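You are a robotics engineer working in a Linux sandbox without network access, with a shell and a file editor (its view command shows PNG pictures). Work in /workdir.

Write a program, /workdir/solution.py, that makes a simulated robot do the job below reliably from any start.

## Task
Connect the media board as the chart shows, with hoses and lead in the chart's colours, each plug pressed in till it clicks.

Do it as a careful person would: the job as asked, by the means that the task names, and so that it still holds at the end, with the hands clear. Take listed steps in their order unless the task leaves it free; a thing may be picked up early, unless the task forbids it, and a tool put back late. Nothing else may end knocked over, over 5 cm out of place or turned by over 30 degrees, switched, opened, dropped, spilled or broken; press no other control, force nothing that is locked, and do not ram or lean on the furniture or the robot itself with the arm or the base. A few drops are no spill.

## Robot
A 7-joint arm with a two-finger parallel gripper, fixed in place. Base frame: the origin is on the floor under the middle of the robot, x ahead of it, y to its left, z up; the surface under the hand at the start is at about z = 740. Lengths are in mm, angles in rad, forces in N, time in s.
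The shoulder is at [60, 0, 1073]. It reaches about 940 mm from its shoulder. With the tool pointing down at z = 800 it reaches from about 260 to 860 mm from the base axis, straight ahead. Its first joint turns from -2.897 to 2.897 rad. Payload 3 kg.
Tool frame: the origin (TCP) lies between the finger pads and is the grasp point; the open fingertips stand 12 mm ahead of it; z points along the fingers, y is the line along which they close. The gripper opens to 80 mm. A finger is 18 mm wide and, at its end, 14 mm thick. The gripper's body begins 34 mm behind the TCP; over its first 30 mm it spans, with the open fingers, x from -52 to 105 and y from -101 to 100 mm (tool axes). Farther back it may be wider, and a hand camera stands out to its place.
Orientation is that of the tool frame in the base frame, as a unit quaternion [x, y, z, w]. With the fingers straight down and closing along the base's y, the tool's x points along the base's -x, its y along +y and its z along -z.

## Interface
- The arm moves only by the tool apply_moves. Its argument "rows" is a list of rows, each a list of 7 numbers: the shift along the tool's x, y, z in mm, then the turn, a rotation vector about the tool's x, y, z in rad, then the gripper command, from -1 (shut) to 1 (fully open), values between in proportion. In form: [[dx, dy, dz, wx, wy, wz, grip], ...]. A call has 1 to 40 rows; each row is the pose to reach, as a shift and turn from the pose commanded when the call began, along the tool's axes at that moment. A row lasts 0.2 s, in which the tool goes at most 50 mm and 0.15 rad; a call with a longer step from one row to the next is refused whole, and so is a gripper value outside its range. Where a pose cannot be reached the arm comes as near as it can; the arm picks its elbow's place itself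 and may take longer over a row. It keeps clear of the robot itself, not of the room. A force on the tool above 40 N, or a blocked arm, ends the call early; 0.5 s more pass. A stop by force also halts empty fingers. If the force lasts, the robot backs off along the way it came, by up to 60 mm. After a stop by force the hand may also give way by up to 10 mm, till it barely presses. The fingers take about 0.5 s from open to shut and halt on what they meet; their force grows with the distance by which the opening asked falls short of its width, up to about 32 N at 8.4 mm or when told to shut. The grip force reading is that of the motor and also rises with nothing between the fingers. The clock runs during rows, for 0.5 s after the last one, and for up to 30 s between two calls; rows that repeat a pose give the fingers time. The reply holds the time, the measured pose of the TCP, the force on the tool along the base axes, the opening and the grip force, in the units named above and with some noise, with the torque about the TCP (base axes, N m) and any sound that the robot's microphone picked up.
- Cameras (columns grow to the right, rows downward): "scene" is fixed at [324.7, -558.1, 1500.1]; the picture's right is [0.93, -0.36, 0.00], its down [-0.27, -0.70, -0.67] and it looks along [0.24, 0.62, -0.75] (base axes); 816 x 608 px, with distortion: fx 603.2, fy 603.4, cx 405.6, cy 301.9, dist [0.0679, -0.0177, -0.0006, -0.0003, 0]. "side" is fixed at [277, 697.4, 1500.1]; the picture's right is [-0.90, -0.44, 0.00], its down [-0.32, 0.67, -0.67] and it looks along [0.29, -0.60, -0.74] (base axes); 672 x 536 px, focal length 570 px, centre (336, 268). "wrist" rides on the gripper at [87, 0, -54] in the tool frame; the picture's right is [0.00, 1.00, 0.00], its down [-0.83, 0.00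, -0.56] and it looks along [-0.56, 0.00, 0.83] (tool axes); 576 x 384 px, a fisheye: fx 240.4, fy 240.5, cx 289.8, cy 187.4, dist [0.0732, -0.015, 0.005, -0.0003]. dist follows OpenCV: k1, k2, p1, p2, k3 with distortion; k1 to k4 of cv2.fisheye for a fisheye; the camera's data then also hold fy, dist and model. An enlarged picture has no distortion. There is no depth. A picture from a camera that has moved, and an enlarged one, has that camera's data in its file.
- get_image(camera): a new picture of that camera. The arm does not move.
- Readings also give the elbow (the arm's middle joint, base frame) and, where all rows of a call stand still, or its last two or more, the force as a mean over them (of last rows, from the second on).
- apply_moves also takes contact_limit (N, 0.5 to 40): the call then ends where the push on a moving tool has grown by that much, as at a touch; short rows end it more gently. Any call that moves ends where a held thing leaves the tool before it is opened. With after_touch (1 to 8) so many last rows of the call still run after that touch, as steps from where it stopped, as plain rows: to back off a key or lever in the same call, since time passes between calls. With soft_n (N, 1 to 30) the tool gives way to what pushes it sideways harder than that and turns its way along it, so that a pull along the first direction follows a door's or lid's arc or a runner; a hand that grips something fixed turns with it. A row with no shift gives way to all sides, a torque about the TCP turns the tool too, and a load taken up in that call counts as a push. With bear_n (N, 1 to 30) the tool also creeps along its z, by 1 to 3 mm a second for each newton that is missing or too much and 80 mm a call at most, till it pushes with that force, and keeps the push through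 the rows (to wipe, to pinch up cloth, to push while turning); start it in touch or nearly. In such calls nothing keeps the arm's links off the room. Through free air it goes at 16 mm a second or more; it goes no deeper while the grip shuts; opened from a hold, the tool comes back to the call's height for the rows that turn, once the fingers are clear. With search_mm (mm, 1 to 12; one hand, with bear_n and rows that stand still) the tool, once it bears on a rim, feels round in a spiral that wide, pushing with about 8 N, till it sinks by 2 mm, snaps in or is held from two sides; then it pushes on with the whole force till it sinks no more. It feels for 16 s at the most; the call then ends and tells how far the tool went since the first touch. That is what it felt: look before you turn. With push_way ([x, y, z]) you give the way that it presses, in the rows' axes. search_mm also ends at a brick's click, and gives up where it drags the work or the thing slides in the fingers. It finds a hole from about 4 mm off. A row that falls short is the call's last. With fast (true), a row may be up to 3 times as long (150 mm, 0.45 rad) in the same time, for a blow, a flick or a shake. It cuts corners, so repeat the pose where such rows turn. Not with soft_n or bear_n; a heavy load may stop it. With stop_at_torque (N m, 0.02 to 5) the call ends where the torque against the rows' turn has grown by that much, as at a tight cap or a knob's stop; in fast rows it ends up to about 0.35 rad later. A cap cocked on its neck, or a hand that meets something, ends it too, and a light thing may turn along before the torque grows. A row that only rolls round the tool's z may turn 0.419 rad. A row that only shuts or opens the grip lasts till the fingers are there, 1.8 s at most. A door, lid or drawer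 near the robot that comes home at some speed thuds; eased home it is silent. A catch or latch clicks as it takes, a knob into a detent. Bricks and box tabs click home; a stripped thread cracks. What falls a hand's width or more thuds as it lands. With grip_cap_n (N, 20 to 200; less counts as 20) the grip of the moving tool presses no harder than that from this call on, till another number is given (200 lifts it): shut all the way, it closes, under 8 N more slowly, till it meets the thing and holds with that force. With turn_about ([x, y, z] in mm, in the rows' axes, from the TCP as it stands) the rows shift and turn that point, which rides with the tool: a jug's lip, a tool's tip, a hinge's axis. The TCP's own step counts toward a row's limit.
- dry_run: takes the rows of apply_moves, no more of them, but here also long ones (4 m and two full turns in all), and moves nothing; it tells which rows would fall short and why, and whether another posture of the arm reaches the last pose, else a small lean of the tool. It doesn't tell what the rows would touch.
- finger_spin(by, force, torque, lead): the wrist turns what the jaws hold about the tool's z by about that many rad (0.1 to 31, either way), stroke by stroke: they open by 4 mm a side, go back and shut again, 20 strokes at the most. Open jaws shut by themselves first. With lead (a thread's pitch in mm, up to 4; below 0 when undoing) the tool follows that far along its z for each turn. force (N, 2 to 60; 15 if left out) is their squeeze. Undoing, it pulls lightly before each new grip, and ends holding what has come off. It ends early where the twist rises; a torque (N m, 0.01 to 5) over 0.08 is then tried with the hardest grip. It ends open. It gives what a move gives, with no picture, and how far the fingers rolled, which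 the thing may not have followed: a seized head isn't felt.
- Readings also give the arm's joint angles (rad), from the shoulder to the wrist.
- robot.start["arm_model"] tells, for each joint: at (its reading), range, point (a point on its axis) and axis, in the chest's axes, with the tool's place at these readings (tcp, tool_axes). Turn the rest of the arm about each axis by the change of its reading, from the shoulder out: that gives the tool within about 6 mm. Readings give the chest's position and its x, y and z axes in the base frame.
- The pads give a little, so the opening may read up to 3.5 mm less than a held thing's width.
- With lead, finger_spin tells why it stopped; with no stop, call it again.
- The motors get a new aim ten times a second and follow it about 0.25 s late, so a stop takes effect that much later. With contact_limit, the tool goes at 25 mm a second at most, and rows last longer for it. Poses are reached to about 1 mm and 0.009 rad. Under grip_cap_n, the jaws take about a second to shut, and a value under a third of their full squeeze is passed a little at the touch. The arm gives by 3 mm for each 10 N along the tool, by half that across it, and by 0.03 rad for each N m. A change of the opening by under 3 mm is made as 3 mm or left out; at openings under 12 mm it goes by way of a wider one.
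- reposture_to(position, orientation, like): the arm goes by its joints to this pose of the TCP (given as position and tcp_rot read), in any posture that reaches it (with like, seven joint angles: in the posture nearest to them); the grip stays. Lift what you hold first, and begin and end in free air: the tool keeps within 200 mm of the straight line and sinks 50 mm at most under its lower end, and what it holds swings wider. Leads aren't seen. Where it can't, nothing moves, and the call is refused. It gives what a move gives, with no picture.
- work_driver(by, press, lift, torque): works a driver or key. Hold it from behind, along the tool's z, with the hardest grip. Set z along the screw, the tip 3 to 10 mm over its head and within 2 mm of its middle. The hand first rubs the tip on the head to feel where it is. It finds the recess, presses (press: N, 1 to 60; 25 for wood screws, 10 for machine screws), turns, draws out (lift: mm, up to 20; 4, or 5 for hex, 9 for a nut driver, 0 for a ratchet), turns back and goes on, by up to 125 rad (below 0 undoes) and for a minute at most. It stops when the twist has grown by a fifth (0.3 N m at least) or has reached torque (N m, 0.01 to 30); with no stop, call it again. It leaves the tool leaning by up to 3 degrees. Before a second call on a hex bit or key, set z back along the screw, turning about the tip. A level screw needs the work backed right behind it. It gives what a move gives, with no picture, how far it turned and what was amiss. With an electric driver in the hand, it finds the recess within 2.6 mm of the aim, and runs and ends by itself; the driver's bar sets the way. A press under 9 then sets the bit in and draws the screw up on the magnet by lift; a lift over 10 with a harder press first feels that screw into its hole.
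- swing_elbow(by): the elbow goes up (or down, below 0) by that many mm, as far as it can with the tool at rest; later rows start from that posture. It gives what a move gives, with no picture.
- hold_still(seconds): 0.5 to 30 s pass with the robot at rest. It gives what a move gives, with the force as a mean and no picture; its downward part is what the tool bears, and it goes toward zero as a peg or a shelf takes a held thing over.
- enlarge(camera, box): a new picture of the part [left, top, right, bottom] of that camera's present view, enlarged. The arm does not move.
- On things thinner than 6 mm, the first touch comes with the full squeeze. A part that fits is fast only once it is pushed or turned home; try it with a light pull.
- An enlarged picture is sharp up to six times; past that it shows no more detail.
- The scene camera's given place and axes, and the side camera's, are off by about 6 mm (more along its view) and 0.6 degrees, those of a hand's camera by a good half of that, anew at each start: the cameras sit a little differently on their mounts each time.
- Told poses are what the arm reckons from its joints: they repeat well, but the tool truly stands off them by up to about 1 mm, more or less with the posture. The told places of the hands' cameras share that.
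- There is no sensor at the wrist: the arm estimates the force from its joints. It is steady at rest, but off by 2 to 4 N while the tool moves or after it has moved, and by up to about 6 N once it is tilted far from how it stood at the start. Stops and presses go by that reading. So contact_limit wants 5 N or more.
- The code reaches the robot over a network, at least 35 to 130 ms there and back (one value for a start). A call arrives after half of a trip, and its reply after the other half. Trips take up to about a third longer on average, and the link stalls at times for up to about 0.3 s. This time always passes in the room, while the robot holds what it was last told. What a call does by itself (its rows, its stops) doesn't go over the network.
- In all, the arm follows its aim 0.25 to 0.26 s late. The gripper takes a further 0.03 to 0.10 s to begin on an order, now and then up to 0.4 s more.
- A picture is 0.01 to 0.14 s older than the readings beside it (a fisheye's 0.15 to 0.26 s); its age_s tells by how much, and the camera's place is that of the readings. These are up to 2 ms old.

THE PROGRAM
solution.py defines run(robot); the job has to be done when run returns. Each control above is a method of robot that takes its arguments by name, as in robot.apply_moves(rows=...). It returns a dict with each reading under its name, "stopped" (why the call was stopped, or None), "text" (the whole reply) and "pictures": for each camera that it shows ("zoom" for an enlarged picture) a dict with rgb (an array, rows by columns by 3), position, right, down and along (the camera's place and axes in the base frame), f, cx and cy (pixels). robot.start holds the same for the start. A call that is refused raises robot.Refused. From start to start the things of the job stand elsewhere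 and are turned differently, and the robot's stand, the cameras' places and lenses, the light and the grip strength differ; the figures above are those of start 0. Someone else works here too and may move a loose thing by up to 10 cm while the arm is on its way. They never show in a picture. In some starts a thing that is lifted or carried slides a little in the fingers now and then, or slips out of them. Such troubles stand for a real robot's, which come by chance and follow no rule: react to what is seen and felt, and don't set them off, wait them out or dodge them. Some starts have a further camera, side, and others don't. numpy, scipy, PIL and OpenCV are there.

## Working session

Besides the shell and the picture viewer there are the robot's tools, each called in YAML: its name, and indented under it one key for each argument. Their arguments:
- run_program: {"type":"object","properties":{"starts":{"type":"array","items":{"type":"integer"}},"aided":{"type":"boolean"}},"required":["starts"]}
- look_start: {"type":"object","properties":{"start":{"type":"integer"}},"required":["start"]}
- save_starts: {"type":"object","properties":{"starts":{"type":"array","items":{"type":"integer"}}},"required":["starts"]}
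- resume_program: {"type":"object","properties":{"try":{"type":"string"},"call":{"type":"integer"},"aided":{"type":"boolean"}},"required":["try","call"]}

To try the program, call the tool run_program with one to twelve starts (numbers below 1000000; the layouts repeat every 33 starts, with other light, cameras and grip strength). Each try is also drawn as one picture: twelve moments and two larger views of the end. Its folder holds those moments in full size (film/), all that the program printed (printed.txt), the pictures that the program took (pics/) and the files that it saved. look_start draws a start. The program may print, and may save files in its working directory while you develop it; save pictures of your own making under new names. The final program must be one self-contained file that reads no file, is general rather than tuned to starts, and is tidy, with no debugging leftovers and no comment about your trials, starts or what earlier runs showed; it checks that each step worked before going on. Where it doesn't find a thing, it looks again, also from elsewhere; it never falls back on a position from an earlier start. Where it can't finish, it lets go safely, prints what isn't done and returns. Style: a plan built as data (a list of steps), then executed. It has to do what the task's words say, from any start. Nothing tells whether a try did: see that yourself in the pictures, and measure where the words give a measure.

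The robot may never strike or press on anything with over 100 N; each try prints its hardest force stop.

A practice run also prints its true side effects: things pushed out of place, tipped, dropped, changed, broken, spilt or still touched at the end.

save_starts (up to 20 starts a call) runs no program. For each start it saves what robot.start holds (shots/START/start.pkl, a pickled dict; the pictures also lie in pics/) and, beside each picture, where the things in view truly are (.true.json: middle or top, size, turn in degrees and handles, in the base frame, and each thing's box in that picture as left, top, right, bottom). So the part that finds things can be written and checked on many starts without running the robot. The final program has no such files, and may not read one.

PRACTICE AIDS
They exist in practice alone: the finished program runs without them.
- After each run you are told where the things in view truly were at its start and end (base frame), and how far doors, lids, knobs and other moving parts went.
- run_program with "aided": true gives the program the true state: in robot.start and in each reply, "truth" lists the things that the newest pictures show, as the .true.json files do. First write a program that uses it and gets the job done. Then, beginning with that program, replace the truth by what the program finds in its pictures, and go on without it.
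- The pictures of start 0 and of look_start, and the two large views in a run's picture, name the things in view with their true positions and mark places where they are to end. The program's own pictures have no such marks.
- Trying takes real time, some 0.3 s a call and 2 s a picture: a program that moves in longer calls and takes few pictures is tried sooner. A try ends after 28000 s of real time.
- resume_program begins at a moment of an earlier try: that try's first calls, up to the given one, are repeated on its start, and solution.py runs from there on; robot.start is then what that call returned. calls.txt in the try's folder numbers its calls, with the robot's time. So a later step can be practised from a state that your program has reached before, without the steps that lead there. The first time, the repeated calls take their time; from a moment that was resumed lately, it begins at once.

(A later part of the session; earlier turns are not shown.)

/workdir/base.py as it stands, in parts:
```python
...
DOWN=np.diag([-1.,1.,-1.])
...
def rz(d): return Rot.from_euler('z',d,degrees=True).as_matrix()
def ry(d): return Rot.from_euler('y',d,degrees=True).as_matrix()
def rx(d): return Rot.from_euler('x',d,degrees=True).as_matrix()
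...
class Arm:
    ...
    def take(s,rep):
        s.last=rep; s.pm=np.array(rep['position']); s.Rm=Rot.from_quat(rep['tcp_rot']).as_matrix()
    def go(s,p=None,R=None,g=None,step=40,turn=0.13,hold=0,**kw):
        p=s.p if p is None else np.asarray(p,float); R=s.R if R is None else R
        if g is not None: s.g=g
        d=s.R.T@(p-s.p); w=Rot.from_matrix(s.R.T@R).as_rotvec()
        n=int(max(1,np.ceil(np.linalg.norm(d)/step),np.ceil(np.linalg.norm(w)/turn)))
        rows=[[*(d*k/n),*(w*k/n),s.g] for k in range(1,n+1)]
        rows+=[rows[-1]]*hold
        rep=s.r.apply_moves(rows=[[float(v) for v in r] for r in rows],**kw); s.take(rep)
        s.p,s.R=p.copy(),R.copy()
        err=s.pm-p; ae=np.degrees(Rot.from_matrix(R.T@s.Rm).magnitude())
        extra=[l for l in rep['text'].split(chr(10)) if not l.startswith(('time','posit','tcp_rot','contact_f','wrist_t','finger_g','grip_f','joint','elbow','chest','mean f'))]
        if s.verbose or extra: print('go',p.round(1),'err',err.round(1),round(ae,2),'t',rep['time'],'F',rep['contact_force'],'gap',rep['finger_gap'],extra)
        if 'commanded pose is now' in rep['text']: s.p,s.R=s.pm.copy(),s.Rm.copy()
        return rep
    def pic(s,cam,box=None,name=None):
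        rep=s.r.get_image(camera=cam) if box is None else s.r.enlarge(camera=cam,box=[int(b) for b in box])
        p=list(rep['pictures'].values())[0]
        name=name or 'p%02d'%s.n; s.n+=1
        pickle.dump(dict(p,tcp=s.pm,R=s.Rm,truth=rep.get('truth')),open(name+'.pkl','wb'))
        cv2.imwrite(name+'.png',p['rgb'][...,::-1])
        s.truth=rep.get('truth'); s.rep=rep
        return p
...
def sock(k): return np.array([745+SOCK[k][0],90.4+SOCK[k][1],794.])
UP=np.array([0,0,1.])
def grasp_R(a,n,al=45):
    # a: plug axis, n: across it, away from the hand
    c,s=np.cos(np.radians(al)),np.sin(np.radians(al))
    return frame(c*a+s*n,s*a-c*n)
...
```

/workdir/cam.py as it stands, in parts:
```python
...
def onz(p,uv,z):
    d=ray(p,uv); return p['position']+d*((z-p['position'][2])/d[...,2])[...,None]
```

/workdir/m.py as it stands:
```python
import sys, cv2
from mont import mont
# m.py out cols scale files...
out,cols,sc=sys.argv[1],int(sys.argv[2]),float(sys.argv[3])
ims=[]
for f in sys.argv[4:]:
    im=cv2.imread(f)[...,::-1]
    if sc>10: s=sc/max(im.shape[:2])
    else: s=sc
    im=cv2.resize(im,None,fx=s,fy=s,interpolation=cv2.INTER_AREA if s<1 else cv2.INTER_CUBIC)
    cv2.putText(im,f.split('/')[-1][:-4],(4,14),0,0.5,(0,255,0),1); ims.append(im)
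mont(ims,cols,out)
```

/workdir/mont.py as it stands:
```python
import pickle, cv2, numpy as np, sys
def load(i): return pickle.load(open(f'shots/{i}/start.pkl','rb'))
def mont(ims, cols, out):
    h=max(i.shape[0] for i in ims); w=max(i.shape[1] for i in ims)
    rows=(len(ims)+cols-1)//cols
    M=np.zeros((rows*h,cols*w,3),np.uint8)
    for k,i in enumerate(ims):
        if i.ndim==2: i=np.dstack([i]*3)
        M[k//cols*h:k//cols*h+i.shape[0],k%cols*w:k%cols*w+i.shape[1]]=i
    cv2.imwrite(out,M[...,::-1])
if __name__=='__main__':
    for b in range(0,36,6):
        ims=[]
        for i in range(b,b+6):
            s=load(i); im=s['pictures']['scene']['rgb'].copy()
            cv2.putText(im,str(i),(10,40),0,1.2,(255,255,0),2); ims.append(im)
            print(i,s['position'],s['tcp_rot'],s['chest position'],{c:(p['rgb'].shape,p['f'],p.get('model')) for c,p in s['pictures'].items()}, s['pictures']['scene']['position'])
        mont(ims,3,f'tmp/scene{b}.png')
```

View /workdir/tmp/a.png

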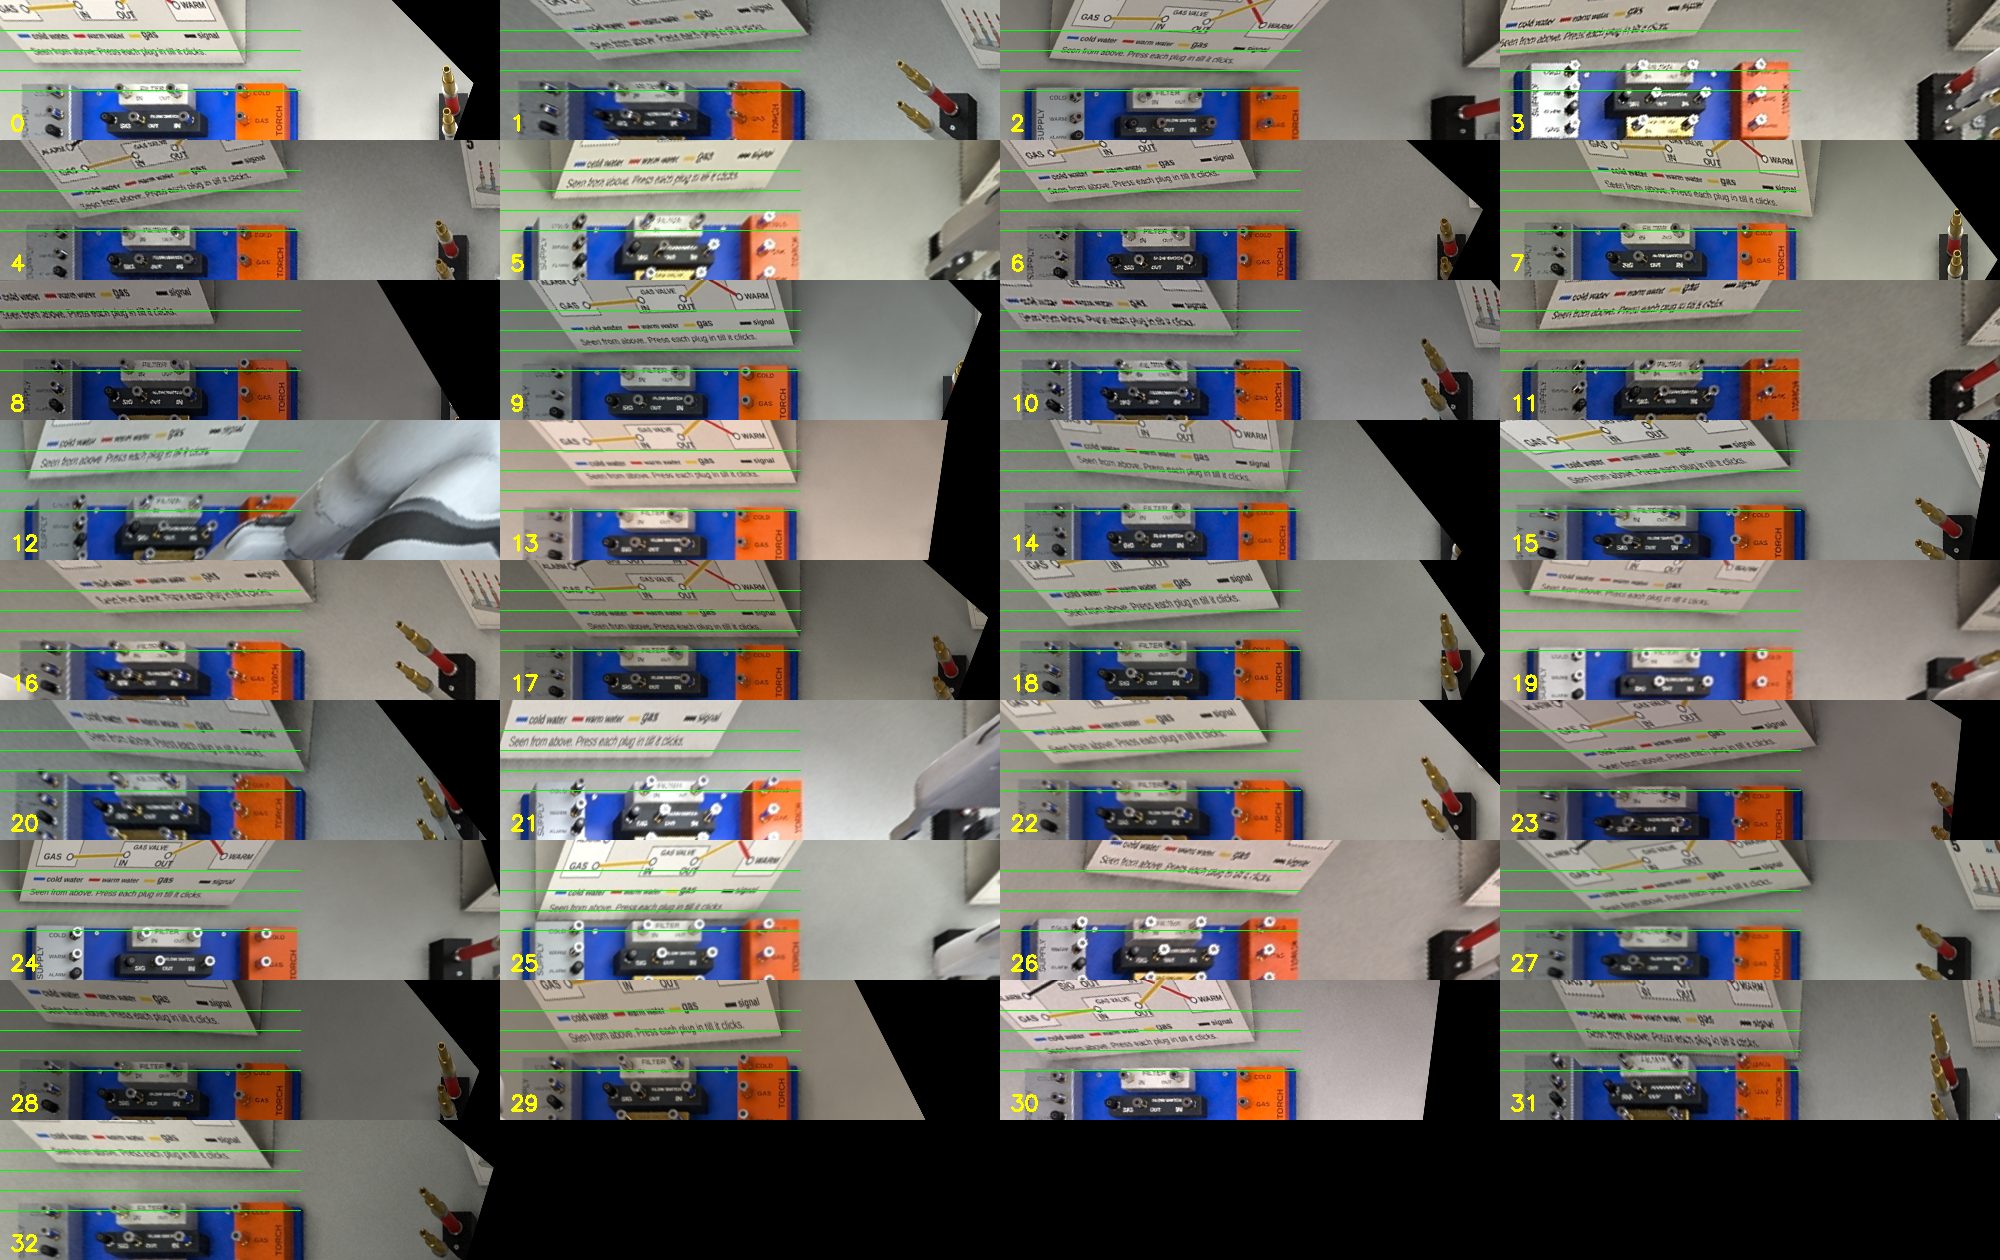

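```bash
cd /workdir && cat > kin.py <<'E'
import numpy as np, pickle
from scipy.spatial.transform import Rotation as Rot
class Kin:
    def __init__(s,start):
        m=start['arm_model']; o=np.array(start['chest position'])
        s.at=np.array(m['at']); s.lo,s.hi=np.array(m['range']).T; s.pt=np.array(m['point'])+o
        s.ax=np.array(m['axis']); s.ax/=np.linalg.norm(s.ax,axis=1)[:,None]; s.tcp=np.array(m['tcp'])+o; s.R0=Rot.from_matrix(np.array(m['tool_axes']).T).as_matrix()
    def fk(s,q):
        q=np.atleast_2d(q); n=len(q); R=np.tile(np.eye(3),(n,1,1)); t=np.zeros((n,3)); P=[];A=[]
        for j in range(7):
            P.append(R@s.pt[j]+t); A.append(R@s.ax[j])
            R=R@Rot.from_rotvec(np.outer(q[:,j]-s.at[j],s.ax[j])).as_matrix(); t=P[-1]-R@s.pt[j]
        return R@s.tcp+t,R@s.R0,np.stack(P,1),np.stack(A,1)
    def ik(s,p,R,q,it=60):
        q=np.array(np.atleast_2d(q),float)
        for _ in range(it):
            x,Rq,P,A=s.fk(q); e=np.c_[(p-x)/300,Rot.from_matrix(R@Rq.transpose(0,2,1)).as_rotvec()]
            J=np.concatenate([np.cross(A,x[:,None]-P)/300,A],2).transpose(0,2,1)
            dq=(J.transpose(0,2,1)@np.linalg.solve(J@J.transpose(0,2,1)+1e-3*np.eye(6),e[...,None]))[...,0]
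            dq*=np.minimum(1,.4/(abs(dq).max(1,keepdims=True)+1e-9)); q=np.clip(q+dq,s.lo,s.hi)
        return q,np.linalg.norm(e,axis=1)
E
cat > t2.py <<'E'
from kin import *; from base import *
K=Kin(pickle.load(open('shots/0/start.pkl','rb')))
print(K.fk([1.025, 1.133, -0.986, 1.876, 2.347, 0.473, -1.504])[:2])
rng=np.random.default_rng(0)
for P in [(630,100),(745,100),(860,100),(860,400),(630,400),(630,-150),(860,-150)]:
    print(P)
    for az in (-120,-90,-60,-30,0,30,60,90,120):
        h=rz(az)@[1,0,0]; R=grasp_R(-UP,h); p=np.array([*P,810.])
        q0=rng.uniform(K.lo,K.hi,(300,7)); q0[:,1]=.7; q0[:,3]=1.8; q0[:,2]=rng.uniform(-1.2,1.2,300); q0[:,0]=-q0[:,2]*.7
        q,e=K.ik(p,R,q0); el=K.fk(q)[2][:,3,2]; ok=(e<1e-3)&(el>1130)&(q[:,1]>-.3)&(abs(q[:,2])<1.5); q=q[ok]; m=np.minimum(q-K.lo,K.hi-q).min(1)
        out=''
        for nm,sel in (('up',abs(q[:,2])<.35),('any',abs(q[:,2])<9)):
            if sel.any(): i=np.where(sel)[0][m[sel].argmax()]; out+=f' {nm} {m[i]:.2f} {q[i].round(1)}'
            else: out+=f' {nm} --'
        print('  h az',az,out)
E
python3 t2.py
```

```text
(array([[737.75017516,  18.1068302 , 813.28902439]]), array([[[-0.70236826,  0.00171698,  0.71181169],
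        [ 0.00236247,  0.99999721, -0.00008099],
        [-0.71180984,  0.00162475, -0.70237035]]]))
(630, 100)
  h az -120  up 0.15 [ 0.1  0.9  0.3  1.5 -0.7  1.5 -3.5] any 0.37 [-0.4  1.3  1.2  1.5 -1.3  2.  -3.3]
  h az -90  up -- any 0.39 [ 1.4  1.3 -1.1  1.9  0.5  1.   1.7]
  h az -60  up -- any 0.61 [ 1.4  1.1 -1.1  2.2  0.3  0.4  1.4]
  h az -30  up 0.04 [ 0.7  0.8 -0.2  2.1  1.4 -0.5 -0.4] any 0.58 [ 1.4  1.1 -0.9  2.1  1.7 -0.  -0.3]
  h az 0  up 0.15 [ 0.1  0.5  0.   2.1 -2.7  0.3 -3.5] any 0.37 [ 1.5  1.2 -1.1  2.2  2.5  0.5 -1.4]
  h az 30  up 0.52 [ 0.5  0.5 -0.3  2.2  2.3  0.5 -2.5] any 0.54 [ 0.9  0.6 -0.7  2.2  2.3  0.6 -2.3]
  h az 60  up 0.88 [-0.1  0.5  0.2  2.2  1.6  0.5 -2.5] any 0.88 [-0.1  0.5  0.2  2.2  1.6  0.5 -2.5]
  h az 90  up 1.04 [ 0.3  0.6 -0.3  2.   1.3  1.1 -2.5] any 1.05 [ 0.5  0.7 -0.5  2.   1.4  1.2 -2.5]
  h az 120  up 1.01 [-0.   0.7  0.   1.7  0.7  1.2 -2.5] any 1.01 [-0.   0.7  0.   1.7  0.7  1.2 -2.5]
(745, 100)
  h az -120  up -- any --
  h az -90  up -- any 0.21 [ 0.9  1.2 -0.9  1.4  0.1  1.1  1.9]
  h az -60  up -- any 0.57 [ 1.1  1.2 -0.9  1.7  0.1  0.5  1.5]
  h az -30  up 0.04 [ 0.6  1.1 -0.2  1.4  2.1 -0.5 -1.2] any 0.58 [ 1.1  1.1 -0.8  1.9  0.9  0.   0.4]
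  h az 0  up 0.20 [ 0.2  0.8 -0.2  1.6 -2.7  0.  -3.4] any 0.59 [ 1.1  1.1 -0.9  1.8  2.3  0.3 -1.4]
  h az 30  up 0.85 [ 0.2  0.7 -0.1  1.8  2.   0.3 -2.2] any 0.85 [ 0.2  0.7 -0.1  1.8  2.   0.3 -2.2]
  h az 60  up 0.99 [ 0.1  0.7  0.   1.8  1.4  0.6 -2.2] any 0.99 [ 0.1  0.7  0.   1.8  1.4  0.6 -2.2]
  h az 90  up 0.87 [-0.   0.9  0.   1.5  0.9  1.  -2.2] any 0.87 [-0.   0.9  0.   1.5  0.9  1.  -2.2]
  h az 120  up 0.64 [-0.   1.1  0.   1.1  0.6  1.5 -2.4] any 0.64 [-0.   1.1  0.   1.1  0.6  1.5 -2.4]
(860, 100)
  h az -120  up -- any --
  h az -90  up -- any --
  h az -60  up -- any --
  h az -30  up 0.45 [ 0.4  1.  -0.3  1.4 -0.9  0.3  1.6] any 0.64 [ 0.5  1.1 -0.5  1.4 -0.6  0.2  1.4]
  h az 0  up 0.63 [-0.2  1.1  0.3  1.3 -1.6  0.2  1.4] any 0.64 [-0.2  1.1  0.4  1.3 -1.7  0.2  1.4]
  h az 30  up 0.72 [ 0.1  1.   0.   1.3  1.4  0.2 -1.7] any 0.72 [ 0.1  1.   0.   1.3  1.4  0.2 -1.7]
  h az 60  up 0.68 [ 0.   1.1  0.   1.2  1.1  0.7 -1.8] any 0.68 [ 0.   1.1  0.   1.2  1.1  0.7 -1.8]
  h az 90  up -- any --
  h az 120  up -- any --
(860, 400)
  h az -120  up -- any --
  h az -90  up -- any --
  h az -60  up -- any --
  h az -30  up -- any --
  h az 0  up -- any --
  h az 30  up -- any --
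  h az 60  up -- any --
  h az 90  up -- any --
  h az 120  up -- any --
(630, 400)
  h az -120  up -- any --
  h az -90  up -- any --
  h az -60  up -- any 0.25 [ 1.4  1.2 -0.9  1.4  0.1  1.1  1.8]
  h az -30  up 0.00 [ 1.   0.8 -0.3  1.7 -0.9  0.7  2.1] any 0.56 [ 1.5  1.1 -0.9  1.8  0.   0.5  1.5]
  h az 0  up 0.14 [ 1.1  1.1 -0.3  1.4  2.2 -0.4 -1.4] any 0.56 [ 1.5  1.1 -0.8  1.8  1.1 -0.   0.2]
  h az 30  up 0.18 [ 1.   0.8 -0.3  1.6  2.7  0.  -2.3] any 0.58 [ 1.5  1.1 -0.9  1.8  2.3  0.3 -1.5]
  h az 60  up 0.93 [ 0.7  0.7 -0.1  1.8  1.9  0.4 -2.2] any 0.93 [ 0.7  0.7 -0.1  1.8  1.9  0.4 -2.2]
  h az 90  up 0.97 [ 0.5  0.8  0.   1.7  1.3  0.7 -2.2] any 0.97 [ 0.5  0.8  0.   1.7  1.3  0.7 -2.2]
  h az 120  up 0.84 [ 0.4  0.9  0.   1.5  0.9  1.1 -2.2] any 0.84 [ 0.4  0.9  0.   1.5  0.9  1.1 -2.2]
(630, -150)
  h az -120  up -- any 0.30 [ 0.9  1.3 -1.1  1.8  0.4  1.1  1.8]
  h az -90  up -- any 0.59 [ 1.   1.1 -1.1  2.1  0.3  0.5  1.5]
  h az -60  up 0.05 [ 0.3  0.9 -0.3  1.9  1.8 -0.5 -0.6] any 0.59 [ 1.   1.1 -0.9  2.2  1.2  0.   0.3]
  h az -30  up 0.25 [-0.1  0.5 -0.2  2.1 -2.6  0.2 -3.4] any 0.43 [ 1.   1.2 -1.1  2.1  2.4  0.4 -1.2]
  h az 0  up 0.41 [ 0.1  0.6 -0.3  2.1  2.5  0.4 -2.5] any 0.47 [ 0.6  0.8 -0.9  2.2  2.4  0.6 -2.1]
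  h az 30  up 0.91 [-0.6  0.5  0.3  2.1  1.7  0.4 -2.5] any 0.91 [-0.8  0.6  0.5  2.1  1.6  0.3 -2.5]
  h az 60  up 1.04 [-0.1  0.6 -0.3  2.   1.3  1.  -2.5] any 1.04 [ 0.1  0.7 -0.5  2.   1.4  1.1 -2.5]
  h az 90  up 1.01 [-0.5  0.7  0.1  1.8  0.7  1.2 -2.5] any 1.01 [-0.5  0.7  0.1  1.8  0.7  1.2 -2.5]
  h az 120  up 0.86 [-0.4  0.9  0.   1.5  0.4  1.5 -2.7] any 0.86 [-0.4  0.9  0.   1.5  0.4  1.5 -2.7]
(860, -150)
  h az -120  up -- any --
  h az -90  up -- any --
  h az -60  up 0.41 [ 0.1  1.1 -0.3  1.2 -0.8  0.5  1.7] any 0.56 [ 0.3  1.2 -0.6  1.3 -0.4  0.5  1.5]
  h az -30  up 0.63 [-0.   1.1 -0.3  1.3 -1.   0.1  1.4] any 0.63 [-0.   1.1 -0.3  1.3 -1.   0.1  1.4]
  h az 0  up 0.67 [-0.   1.1 -0.1  1.3  1.5  0.1 -1.5] any 0.67 [-0.   1.1 -0.1  1.3  1.5  0.1 -1.5]
  h az 30  up 0.69 [-0.2  1.   0.   1.3  1.2  0.5 -1.7] any 0.69 [-0.2  1.   0.   1.3  1.2  0.5 -1.7]
  h az 60  up -- any --
  h az 90  up -- any --
  h az 120  up -- any --
```

```bash
cd /workdir && python3 - <<'E'
s=open('base.py').read()
s=s.replace("if 'commanded pose is now' in rep['text']","if rep['stopped']")
s+='''
def plug_frame(psi,th,phi=0):
    M=rz(psi+180)@ry(th)@rx(phi); return M[:,0],-M[:,2]
def hand(c,psi,th,phi=0,al=45):
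    ax,n=plug_frame(psi,th,phi); return np.asarray(c)-5*ax-8*n,grasp_R(ax,n,al)
def press(a,T):
    a.go(T+4*UP,hold=1)
    for d in (7,16,20,23,26):
        r=a.go(T-d*UP,step=3,hold=1); print(d,(a.pm-T).round(1),a.last['contact_force'],a.last['finger_gap'])
        if 'snap' in r['text']: print(r.get('heard')); a.go(T-15*UP); return True
        if a.last['contact_force'][2]>25 or (d==7 and a.last['contact_force'][2]>7): break
'''
open('base.py','w').write(s)
E
cat > exp1.py <<'E'
def run(robot):
    a=Arm(robot); t0=time.time(); a.verbose=False
    def show(n,k=0):
        a.pic('side',[40,80,560,500],n); print(n,a.last['time'],a.pm,a.last['joint angles'],[(t['centre'],t.get('yaw'),t.get('tilt'),t.get('top_z')) for t in a.truth[k:k+3]])
    t=time.time(); r=robot.dry_run(rows=[[-200,0,250,0,0,0,1],[-500,0,250,0,0,0,1]]); print({k:v for k,v in r.items() if k!='truth'},time.time()-t)
    t=time.time(); r=robot.dry_run(rows=[[-200,0,250,0,0,0,1],[-200,0,250,0,0,2.5,1]]); print(r['text'],time.time()-t)
    t=time.time(); r=robot.dry_run(rows=[[-200,0,250,0,0,0,1],[-200,0,250,0,0,1,1]]); print(r['text'],time.time()-t)
    T,R=hand([492,-.5,747.5],267,0)
    a.go(T+120*UP,R,g=-0.4); a.go(T+15*UP); a.go(T,step=5,contact_limit=10); a.go(g=-1,hold=2)
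    a.go(*hand([492,-100,1050],267,45),hold=8); show('d0')
    a.go(*hand([492,100,1050],20,45)); a.go(*hand([600,200,1050],135,45)); show('d1'); a.go(hold=5); show('d2')
    a.go(*hand([700,250,1000],135,70),hold=8); show('d3')
    a.go(*hand([780,260,1000],135,90),hold=8); show('d4')
    S=sock('s_cold')
    a.go(*hand(S+70*UP,135,80,-20),hold=3); show('d5')
    print(plug_frame(135,90,-90),plug_frame(135,90,90))
    T,R=hand(S+25*UP,45,90); a.go(T+15*UP,R); show('d6'); press(a,T)
    a.go(g=-0.3,hold=3); a.go(a.p-80*R[:,2]); a.go([560,200,1000],DOWN,hold=2); show('d7')
    c=np.array(a.truth[2]['centre']); ends=np.array(a.truth[0]['corners']); e=ends[np.linalg.norm(ends-c,axis=1).argmin()]
    psi=np.degrees(np.arctan2(*(e-c)[[1,0]])); th=abs(90-a.truth[2]['tilt']); print(psi,th)
    c=c-1.5*plug_frame(psi,th)[0]; T,R=hand(c,psi,th)
    a.go(T+150*UP,R,g=0); a.go(T+20*UP); a.go(T,step=5,contact_limit=10); a.go(g=-1,hold=2); a.pic('wrist',[230,200,350,320],'d8')
    a.go(T+100*UP); a.go(*hand(S+[-150,0,70],50,60)); show('d9')
    S=sock('f_in'); T,R=hand(S+25*UP,-30,90); a.go(T+30*UP,R); show('e0'); press(a,T)
    a.go(g=-0.3,hold=3); a.go(a.p-100*R[:,2]); a.go(a.p+[-100,0,80])
    t=time.time(); r=robot.reposture_to(position=[560,-100,1000],orientation=[0,1,0,0],like=[0.3,0,-0.5,2.3,0,0.8,0]); print(r['text'],time.time()-t)
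    a.take(r); a.p,a.R=np.array([560,-100,1000.]),DOWN
    show('e1'); a.go(a.p+[30,0,0]); show('e2')
    print('wall',time.time()-t0)
E
cat cam.py base.py exp1.py > solution.py
```

```text
(no output)
```

run_program:
  starts: [0]
  aided: true

```text
start 0: the program ran to its end; ended at 71 s after 55 calls; force stops 0; side effects: none; picture: runs/008_start0/film.png
truly, at the start (base frame, mm): blue hose middle [487.0, -148.0, 744.0]; blue hose plug middle [492.0, 1.0, 747.0], turned 177.0 degrees; blue hose plug middle [482.0, -298.0, 747.0], turned 176.0 degrees; blue hose middle [633.0, 284.0, 744.0]; blue hose plug middle [637.0, 433.0, 747.0], turned 177.0 degrees; blue hose plug middle [629.0, 134.0, 747.0], turned 177.0 degrees; red hose middle [484.0, 300.0, 744.0]; red hose plug middle [497.0, 449.0, 747.0], turned 177.0 degrees; red hose plug middle [472.0, 151.0, 747.0], turned 176.0 degrees; red hose middle [576.0, -144.0, 744.0]; red hose plug middle [581.0, 6.0, 747.0], turned -180.0 degrees; red hose plug middle [571.0, -293.0, 747.0], turned 179.0 degrees; yellow hose middle [547.0, 308.0, 744.0]; yellow hose plug middle [567.0, 456.0, 747.0], turned 173.0 degrees; yellow hose plug middle [527.0, 160.0, 747.0], turned 172.0 degrees; yellow hose middle [534.0, -55.0, 744.0]
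truly, at the end (base frame, mm): blue hose middle [761.0, 252.0, 773.0]; blue hose plug middle [643.0, 183.0, 754.0], turned 89.0 degrees; blue hose plug middle [865.0, 350.0, 753.0], turned -50.0 degrees; blue hose middle [632.0, 283.0, 744.0]; blue hose plug middle [637.0, 433.0, 747.0], turned 171.0 degrees; blue hose plug middle [629.0, 134.0, 747.0], turned 146.0 degrees; red hose middle [484.0, 300.0, 744.0]; red hose plug middle [497.0, 449.0, 747.0], turned 177.0 degrees; red hose plug middle [472.0, 151.0, 747.0], turned 176.0 degrees; red hose middle [576.0, -144.0, 744.0]; red hose plug middle [581.0, 6.0, 747.0], turned -180.0 degrees; red hose plug middle [571.0, -293.0, 747.0], turned 179.0 degrees; yellow hose middle [547.0, 308.0, 744.0]; yellow hose plug middle [567.0, 456.0, 747.0], turned 173.0 degrees; yellow hose plug middle [527.0, 160.0, 747.0], turned 172.0 degrees; yellow hose middle [534.0, -55.0, 744.0]
84.0), ([643.0, 183.0, 754.0], 89.0, 84, None), ([865.0, 350.0, 753.0], -50.0, 65, None)]
go [791.1 142.4 854. ] err [-22.  153.2 158.6] 114.34 t 55.6 F [1.0, 0.2, -0.4] gap 0.0 ['out of reach, approached as far as the arm can: row 1 (row 1: joint 7 at its end (1 is at the shoulder); short by 16.0 mm and 0.122 rad)']
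e0 55.6 [ 769.1  295.6 1012.6] [1.234, 1.262, -1.513, 1.421, 1.545, 1.333, 2.073] [([761.0, 252.0, 773.0], None, None, 784.0), ([643.0, 183.0, 754.0], 89.0, 84, None), ([865.0, 350.0, 753.0], -50.0, 65, None)]
go [791.1 142.4 828. ] err [-21.7 153.9 184.6] 114.26 t 56.5 F [2.7, 0.9, -2.0] gap 0.0 ['out of reach, approached as far as the arm can: row 1 (row 1: joint 7 at its end (1 is at the shoulder); short by 25.0 mm and 0.0 rad)']
go [791.1 142.4 817. ] err [-20.1 155.8 193.9] 114.09 t 57.7 F [0.9, -0.2, -0.5] gap 0.0 ['out of reach, approached as far as the arm can: row 3 (row 3: joint 7 at its end (1 is at the shoulder); short by 5.0 mm and 0.0 rad)']
7 [-20.1 155.8 186.9] [0.9, -0.2, -0.5] 0.0
go [791.1 142.4 808. ] err [-18.5 159.4 202. ] 114.27 t 58.9 F [0.8, -0.7, -0.4] gap 0.0 ['out of reach, approached as far as the arm can: row 3 (row 3: joint 7 at its end (1 is at the shoulder); short by 4.0 mm and 0.0 rad)']
16 [-18.5 159.4 186. ] [0.8, -0.7, -0.4] 0.0
20 [-17.4 162.  184.8] [1.2, -0.1, -2.1] 0.0
23 [-17.  165.5 184.1] [2.5, -0.5, -1.4] 0.0
26 [-15.9 168.2 183.7] [1.2, -0.5, -0.4] 0.0
go [629.8 177.8 948.7] err [ 72.4 113.1 222.9] 113.34 t 66.4 F [1.4, 0.4, -1.2] gap 27.9 ['out of reach, approached as far as the arm can: row 3 (row 3: joint 7 at its end (1 is at the shoulder); short by 12.0 mm and 0.0 rad)']
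time: 70.2
position: [560.5, -100.0, 1000.2]
tcp_rot: [0.0, 1.0, 0.0, -0.001]
contact_force: [-0.8, -2.1, -1.0]
wrist_torque: [0.22, 0.01, 0.13]
finger_gap: 27.9
grip_force: 0.1
joint angles: [0.524, -0.03, -0.717, 2.29, -0.026, 0.876, -0.178]
elbow: [133.2, -20.9, 1391.0]
chest position: [0.0, -0.1, 1073.1]
chest axes: [[1.0, 0.0, 0.0], [0.0, 1.0, 0.0], [0.0, 0.0, 1.0]] 2.4820449352264404
e1 70.2 [ 560.5 -100.  1000.2] [0.524, -0.03, -0.717, 2.29, -0.026, 0.876, -0.178] [([761.0, 252.0, 773.0], None, None, 784.0), ([643.0, 183.0, 754.0], 89.0, 84, None), ([865.0, 350.0, 753.0], -50.0, 65, None)]
e2 71.1 [ 589.9  -99.8 1000.2] [0.518, 0.079, -0.712, 2.187, 0.066, 0.901, -0.232] [([761.0, 252.0, 773.0], None, None, 784.0), ([643.0, 183.0, 754.0], 89.0, 84, None), ([865.0, 350.0, 753.0], -50.0, 65, None)]
wall 74.67515182495117
```

```bash
cd /workdir && d=runs/008_start0; head -32 $d/printed.txt | cut -c1-420; python3 m.py tmp/a.png 4 480 $d/d{0,1,2,3,4,5,6,7}.png
```

```text
{'stopped': None, 'text': 'would fall short: row 2 (row 2: the arm is stretched; short by 169.0 mm and 0.0 rad; no clear posture reaches the last pose from here)', 'would fall short': 'row 2 (row 2: the arm is stretched; short by 169.0 mm and 0.0 rad; no clear posture reaches the last pose from here)', 'pictures': {}} 0.4216609001159668
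every row is in reach 0.17462921142578125
every row is in reach 0.15773844718933105
d0 11.2 [ 491.8  -97.8 1058.9] [-0.086, -0.3, -0.131, 2.426, -0.047, 1.018, 1.435] [([489.0, -186.0, 1002.0], None, None, 1078.0), ([492.0, -99.0, 1048.0], -94.0, 45, None), ([490.0, -204.0, 862.0], -93.0, 6, None)]
d1 19.0 [ 601.8  198.3 1058.9] [0.471, 0.098, -0.126, 1.977, 0.017, 1.066, -2.012] [([528.0, 270.0, 1009.0], None, None, 1078.0), ([601.0, 199.0, 1048.0], 133.0, 45, None), ([487.0, 305.0, 877.0], 136.0, 10, None)]
d2 20.9 [ 601.4  198.7 1059. ] [0.471, 0.098, -0.124, 1.979, 0.016, 1.066, -2.011] [([538.0, 275.0, 1007.0], None, None, 1078.0), ([601.0, 199.0, 1048.0], 133.0, 45, None), ([513.0, 315.0, 873.0], 127.0, 7, None)]
d3 24.0 [ 704.3  245.8 1007.6] [0.332, 0.648, -0.101, 1.286, 0.431, 1.459, -2.217] [([646.0, 324.0, 984.0], None, None, 1045.0), ([700.0, 249.0, 998.0], 134.0, 20, None), ([616.0, 378.0, 858.0], 120.0, 13, None)]
go [ 785.7  254.3 1005. ] err [-37.4  -4.8   0.8] 8.94 t 25.7 F [2.0, 1.4, -4.2] gap 14.3 ['out of reach, approached as far as the arm can: row 2 (row 2: the arm is stretched; short by 10.0 mm and 0.035 rad)']
d4 25.7 [ 748.3  249.5 1005.8] [0.185, 1.152, 0.019, 0.445, 0.522, 1.883, -2.082] [([691.0, 319.0, 988.0], None, None, 1049.0), ([743.0, 254.0, 998.0], 134.0, 9, None), ([657.0, 364.0, 862.0], 123.0, 10, None)]
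go [804.6 265.7 870.2] err [-56.4 -16.7 131. ] 19.6 t 26.9 F [2.6, 0.0, -4.2] gap 14.3 ['out of reach, approached as far as the arm can: row 1 (row 1: the arm is stretched; short by 30.0 mm and 0.087 rad)']
d5 26.9 [ 748.2  249.  1001.2] [0.166, 1.134, 0.096, 0.487, 0.445, 1.857, -2.086] [([697.0, 322.0, 982.0], None, None, 1044.0), ([743.0, 253.0, 993.0], 134.0, 9, None), ([670.0, 373.0, 855.0], 118.0, 11, None)]
(array([ 0., -0., -1.]), array([-0.70710678, -0.70710678, -0.        ])) (array([ 0., -0., -1.]), array([ 0.70710678,  0.70710678, -0.        ]))
d6 30.8 [737.  251.7 969.6] [0.321, 0.522, 0.192, 1.787, 1.581, -0.079, -1.611] [([817.0, 271.0, 956.0], None, None, 1017.0), ([744.0, 256.0, 963.0], 25.0, 4, None), ([874.0, 279.0, 830.0], 5.0, 11, None)]
7 [-54.5  -9.9 123.5] [1.0, 0.1, -1.4] 13.9
16 [-54.1  -9.6 114.8] [1.1, 1.1, -1.4] 13.9
20 [-54.2  -9.9 110.5] [0.9, 1.5, -2.4] 13.9
23 [-54.3  -9.2 107.6] [0.7, 0.0, -1.3] 13.9
26 [-53.3  -9.7 104.7] [0.1, -1.1, -0.8] 13.9
go [792.3 262.7 798. ] err [-53.4  -9.5 130.7] 19.52 t 39.6 F [-0.1, -0.2, -0.3] gap 28.2 ['heard: thud']
d7 44.3 [ 490.9  262.  1122. ] [1.269, -0.251, -0.675, 2.164, -0.161, 1.127, 1.007] [([761.0, 252.0, 773.0], None, None, 784.0), ([643.0, 183.0, 754.0], 89.0, 84, None), ([865.0, 350.0, 753.0], -50.0, 65, None)]
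-132.87890360333856 25
go [863.3 348.2 913. ] err [-94.1 -49.  149.2] 5.36 t 48.3 F [0.9, 0.5, -1.3] gap 40.0 ['out of reach, approached as far as the arm can: row 15 (row 15: joint 7 at its end (1 is at the shoulder); short by 4.0 mm and 0.017 rad)']
go [645.2 265.  872.3] err [123.3  30.5 140.6] 179.47 t 54.7 F [1.7, 2.1, 0.3] gap 0.0 ['out of reach, approached as far as the arm can: row 1 (row 1: joint 7 at its end (1 is at the shoulder); short by 6.0 mm and 0.087 rad)']
d9 54.7 [ 768.5  295.5 1012.9] [1.236, 1.262, -1.515, 1.424, 1.545, 1.335, 2.073] [([761.0, 252.0, 773.0], None, None, 784.0), ([643.0, 183.0, 754.0], 89.0, 84, None), ([865.0, 350.0, 753.0], -50.0, 65, None)]
go [791.1 142.4 854. ] err [-22.  153.2 158.6] 114.34 t 55.6 F [1.0, 0.2, -0.4] gap 0.0 ['out of reach, approached as far as the arm can: row 1 (row 1: joint 7 at its end (1 is at the shoulder); short by 16.0 mm and 0.122 rad)']
e0 55.6 [ 769.1  295.6 1012.6] [1.234, 1.262, -1.513, 1.421, 1.545, 1.333, 2.073] [([761.0, 252.0, 773.0], None, None, 784.0), ([643.0, 183.0, 754.0], 89.0, 84, None), ([865.0, 350.0, 753.0], -50.0, 65, None)]
go [791.1 142.4 828. ] err [-21.7 153.9 184.6] 114.26 t 56.5 F [2.7, 0.9, -2.0] gap 0.0 ['out of reach, approached as far as the arm can: row 1 (row 1: joint 7 at its end (1 is at the shoulder); short by 25.0 mm and 0.0 rad)']
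go [791.1 142.4 817. ] err [-20.1 155.8 193.9] 114.09 t 57.7 F [0.9, -0.2, -0.5] gap 0.0 ['out of reach, approached as far as the arm can: row 3 (row 3: joint 7 at its end (1 is at the shoulder); short by 5.0 mm and 0.0 rad)']
7 [-20.1 155.8 186.9] [0.9, -0.2, -0.5] 0.0
go [791.1 142.4 808. ] err [-18.5 159.4 202. ] 114.27 t 58.9 F [0.8, -0.7, -0.4] gap 0.0 ['out of reach, approached as far as the arm can: row 3 (row 3: joint 7 at its end (1 is at the shoulder); short by 4.0 mm and 0.0 rad)']
16 [-18.5 159.4 186. ] [0.8, -0.7, -0.4] 0.0
20 [-17.4 162.  184.8] [1.2, -0.1, -2.1] 0.0
```

View /workdir/tmp/a.png

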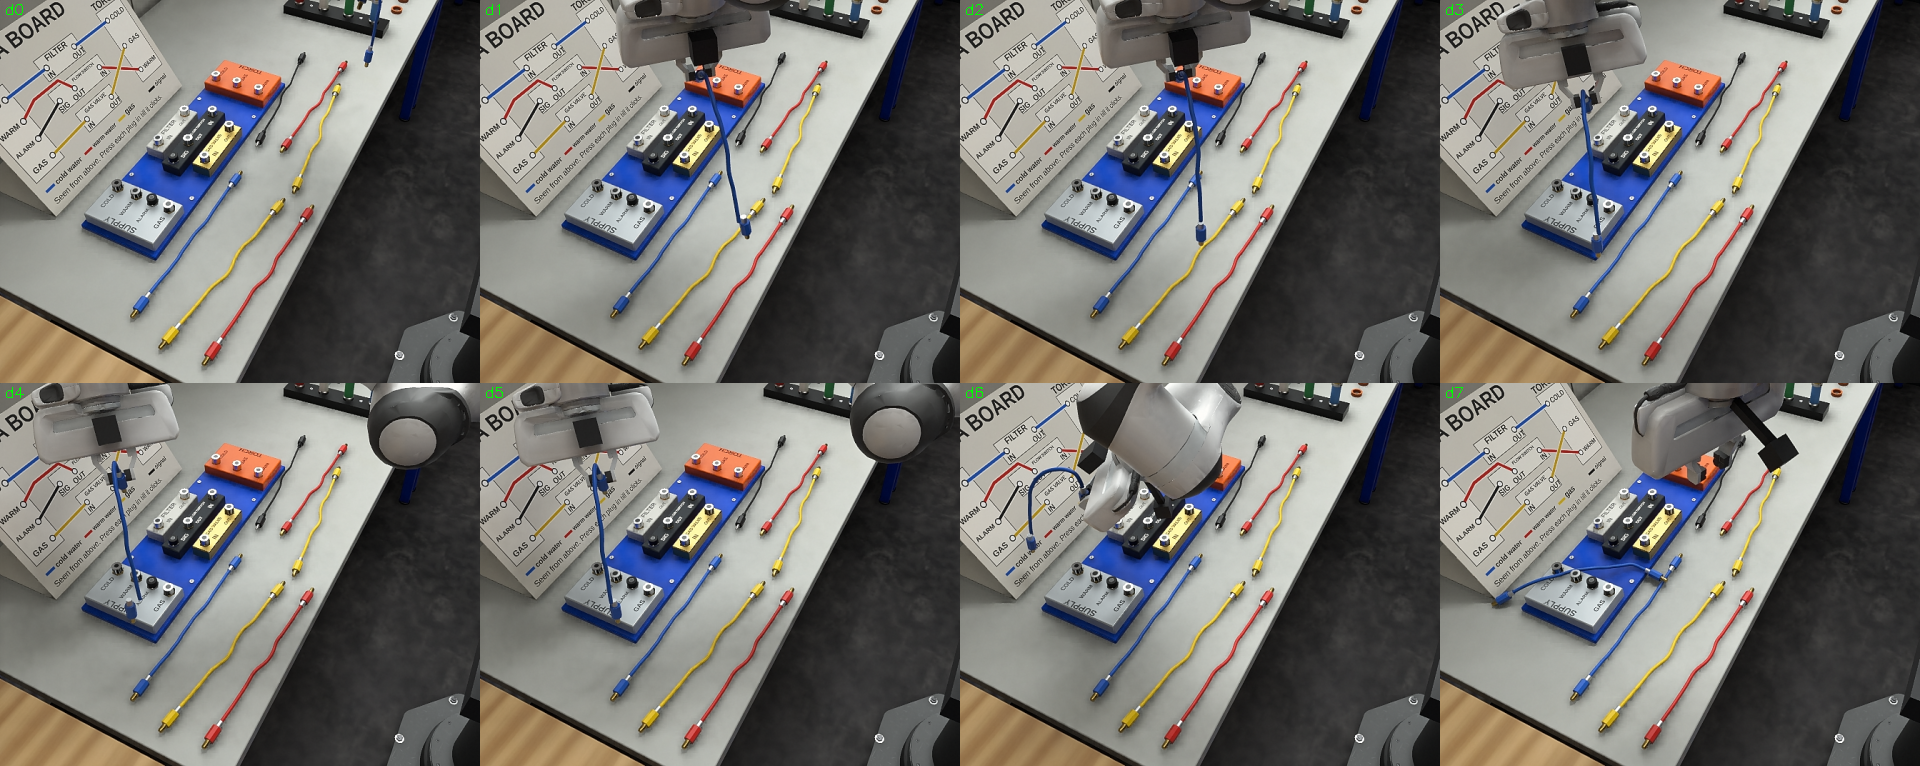

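```bash
cd /workdir && cat >> base.py <<'E'
def follow(a,poses,g=None,step=35,turn=0.12,hold=0):
    if g is not None: a.g=g
    pts=[]; p,R=a.p,a.R
    for p2,R2 in poses:
        w=Rot.from_matrix(R.T@R2).as_rotvec(); n=int(max(1,np.ceil(np.linalg.norm(p2-p)/step),np.ceil(np.linalg.norm(w)/turn)))
        pts+=[(p+(p2-p)*k/n,R@Rot.from_rotvec(w*k/n).as_matrix()) for k in range(1,n+1)]; p,R=p2,R2
    pts+=[pts[-1]]*hold
    for i in range(0,len(pts),24):
        ch=pts[i:i+24]
        rep=a.r.apply_moves(rows=[[float(v) for v in (*(a.R.T@(p-a.p)),*Rot.from_matrix(a.R.T@R).as_rotvec(),a.g)] for p,R in ch]); a.take(rep); a.p,a.R=ch[-1]
        if rep['stopped'] or 'out of reach' in rep['text']: raise Exception(rep['text']+str(rep.keys()))
    print('follow',a.pm,rep['time'],rep['joint angles'])
E
python3 - <<'E'
import pickle; from cam import *; from base import *
x,S,obs=pickle.load(open('ba.pkl','rb'))
def fix(p,x):
    q=dict(p); R=np.column_stack([p['right'],p['down'],p['along']]); q['position']=p['position']+R@x[:3]
    R=R@Rot.from_rotvec(x[3:6]/100).as_matrix(); q['right'],q['down'],q['along']=R.T; return q
p=fix(pickle.load(open('runs/007_start0/c8.pkl','rb')),x)
print([onz(p,(np.array(uv)-[960,480])*1.2,747.5) for uv in [(1162,772),(1204,767),(1242,764)]])
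p=fix(pickle.load(open('runs/004_start0/pl00.pkl','rb')),x)
print([onz(p,uv,z).round(1) for uv,z in [((499,297),750.5),((372,295),755),((126,287),755),((27,285),752),((250,216),750.6),((250,364),750.6),((430,258),747.5),((430,335),747.5),((70,241),747.5),((70,331),747.5),((10,255),747),((10,311),747)]])
p=fix(pickle.load(open('runs/004_start0/pl10.pkl','rb')),x)
print([onz(p,np.array(uv)-[1152,0],z).round(1) for uv,z in [((1670,332),749.5),((1544,345),755),((1305,378),755),((1205,388),752),((1595,311),747.5),((1601,369),747.5),((1250,340),747.5),((1259,425),747.5),((1170,372),747),((1174,413),747)]])
E
cat > exp1.py <<'E'
def hand(c,psi,th,phi=0,al=44,back=8):
    ax,n=plug_frame(psi,th,phi); return np.asarray(c)-back*ax-8*n,grasp_R(ax,n,al)
def run(robot):
    a=Arm(robot); t0=time.time(); a.verbose=False
    def show(n,k=0):
        a.pic('side',[40,80,460,460],n); print(n,a.last['time'],a.pm,[(t['centre'],t.get('yaw'),t.get('tilt'),t.get('top_z')) for t in a.truth[k:k+3]])
    def first(c,psi0,name,psi,h,tag):
        T,R=hand(c,psi0,0)
        follow(a,[(T+120*UP,R)],g=-0.4); a.go(T+15*UP); a.go(T,step=5,contact_limit=10); a.go(g=-1,hold=2); a.pic('wrist',[230,190,350,310],tag+'w0')
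        S=sock(name); d=rz(psi)@[1,0,0]; L=S+215*d; L[2]=740
        c1=np.array(c)+130*(rz(psi0)@[1,0,0]); c1[2]=1000; c2=L-125*d+260*UP
        follow(a,[hand(c1,psi0,45)]+[hand(c1+(c2-c1)*t,psi0-360+(psi-psi0+360)*t,45) for t in (.33,.66,1)],hold=8); show(tag+'0')
        c3=L-140*d+180*UP; c4=S+45*UP
        follow(a,[hand(c3+(c4-c3)*[t,t,t*t],psi,45+45*t,(psi-h)*t) for t in np.linspace(0,1,8)],step=20); show(tag+'1')
        T,R=hand(S+25*UP,h,90); a.pic('wrist',[230,190,350,310],tag+'w1'); press(a,T)
        a.go(g=-0.4,hold=3); follow(a,[(a.p-80*R[:,2],R),(np.array([560,200,1000.]),DOWN)]); show(tag+'2')
    first([492,-.5,747.5],267,'f_in',143,53,'d')
    c=np.array(a.truth[2]['centre']); ends=np.array(a.truth[0]['corners']); e=ends[np.linalg.norm(ends-c,axis=1).argmin()]
    psi=np.degrees(np.arctan2(*(e-c)[[1,0]])); th=abs(90-a.truth[2]['tilt']); print(psi,th)
    c=c-1.5*plug_frame(psi,th)[0]; T,R=hand(c,psi,th)
    follow(a,[(T+150*UP,R)],g=-.2); a.go(T+20*UP); a.go(T,step=5,contact_limit=10); a.go(g=-1,hold=2); a.pic('wrist',[230,190,350,310],'dw3')
    S=sock('s_cold'); c3=c+90*UP; c4=S+50*UP
    follow(a,[hand(c3+(c4-c3)*t,psi+(25-psi)*t,th+(90-th)*t) for t in np.linspace(0,1,5)]); show('d4'); a.pic('wrist',[230,190,350,310],'dw4')
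    T,R=hand(S+25*UP,25,90); press(a,T)
    a.go(g=-0.4,hold=3); follow(a,[(a.p-80*R[:,2],R),(np.array([560,0,1000.]),DOWN)]); show('d5')
    first([LEAD[0],LEAD[1],747.5],LEAD[2],'s_alarm',130,40,'e')
    follow(a,[(np.array([680,250,1000.]),DOWN)]); a.pic('wrist',[160,20,420,280],'e3')
    print('wall',time.time()-t0)
E
```

```text
[array([ 676.5536563 , -306.09706121,  747.5       ]), array([ 673.25892531, -281.25100371,  747.5       ]), array([ 671.31867395, -259.00777667,  747.5       ])]
[array([583.1,  29.9, 750.5]), array([582.7,  16.8, 755. ]), array([581.7,  -7.3, 755. ]), array([581.5, -17.5, 752. ]), array([574.7,   4.8, 750.6]), array([589.6,   4.7, 750.6]), array([579. ,  23.3, 747.5]), array([587. ,  23.2, 747.5]), array([576.9, -13.9, 747.5]), array([586.2, -14. , 747.5]), array([578.3, -20.2, 747. ]), array([584.1, -20.2, 747. ])]
[array([634.8,  38.2, 749.5]), array([635.8,  24.9, 755. ]), array([638.9,   1.4, 755. ]), array([640. ,  -8.9, 752. ]), array([632.7,  30.8, 747.5]), array([638.7,  31.4, 747.5]), array([635.4,  -5. , 747.5]), array([644.2,  -4.1, 747.5]), array([638.6, -13.4, 747. ]), array([642.9, -13. , 747. ])]
```

```bash
cd /workdir && echo "LEAD=(673.6,-281,97)" >> exp1.py; cat cam.py base.py exp1.py > solution.py
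```

```text
(no output)
```

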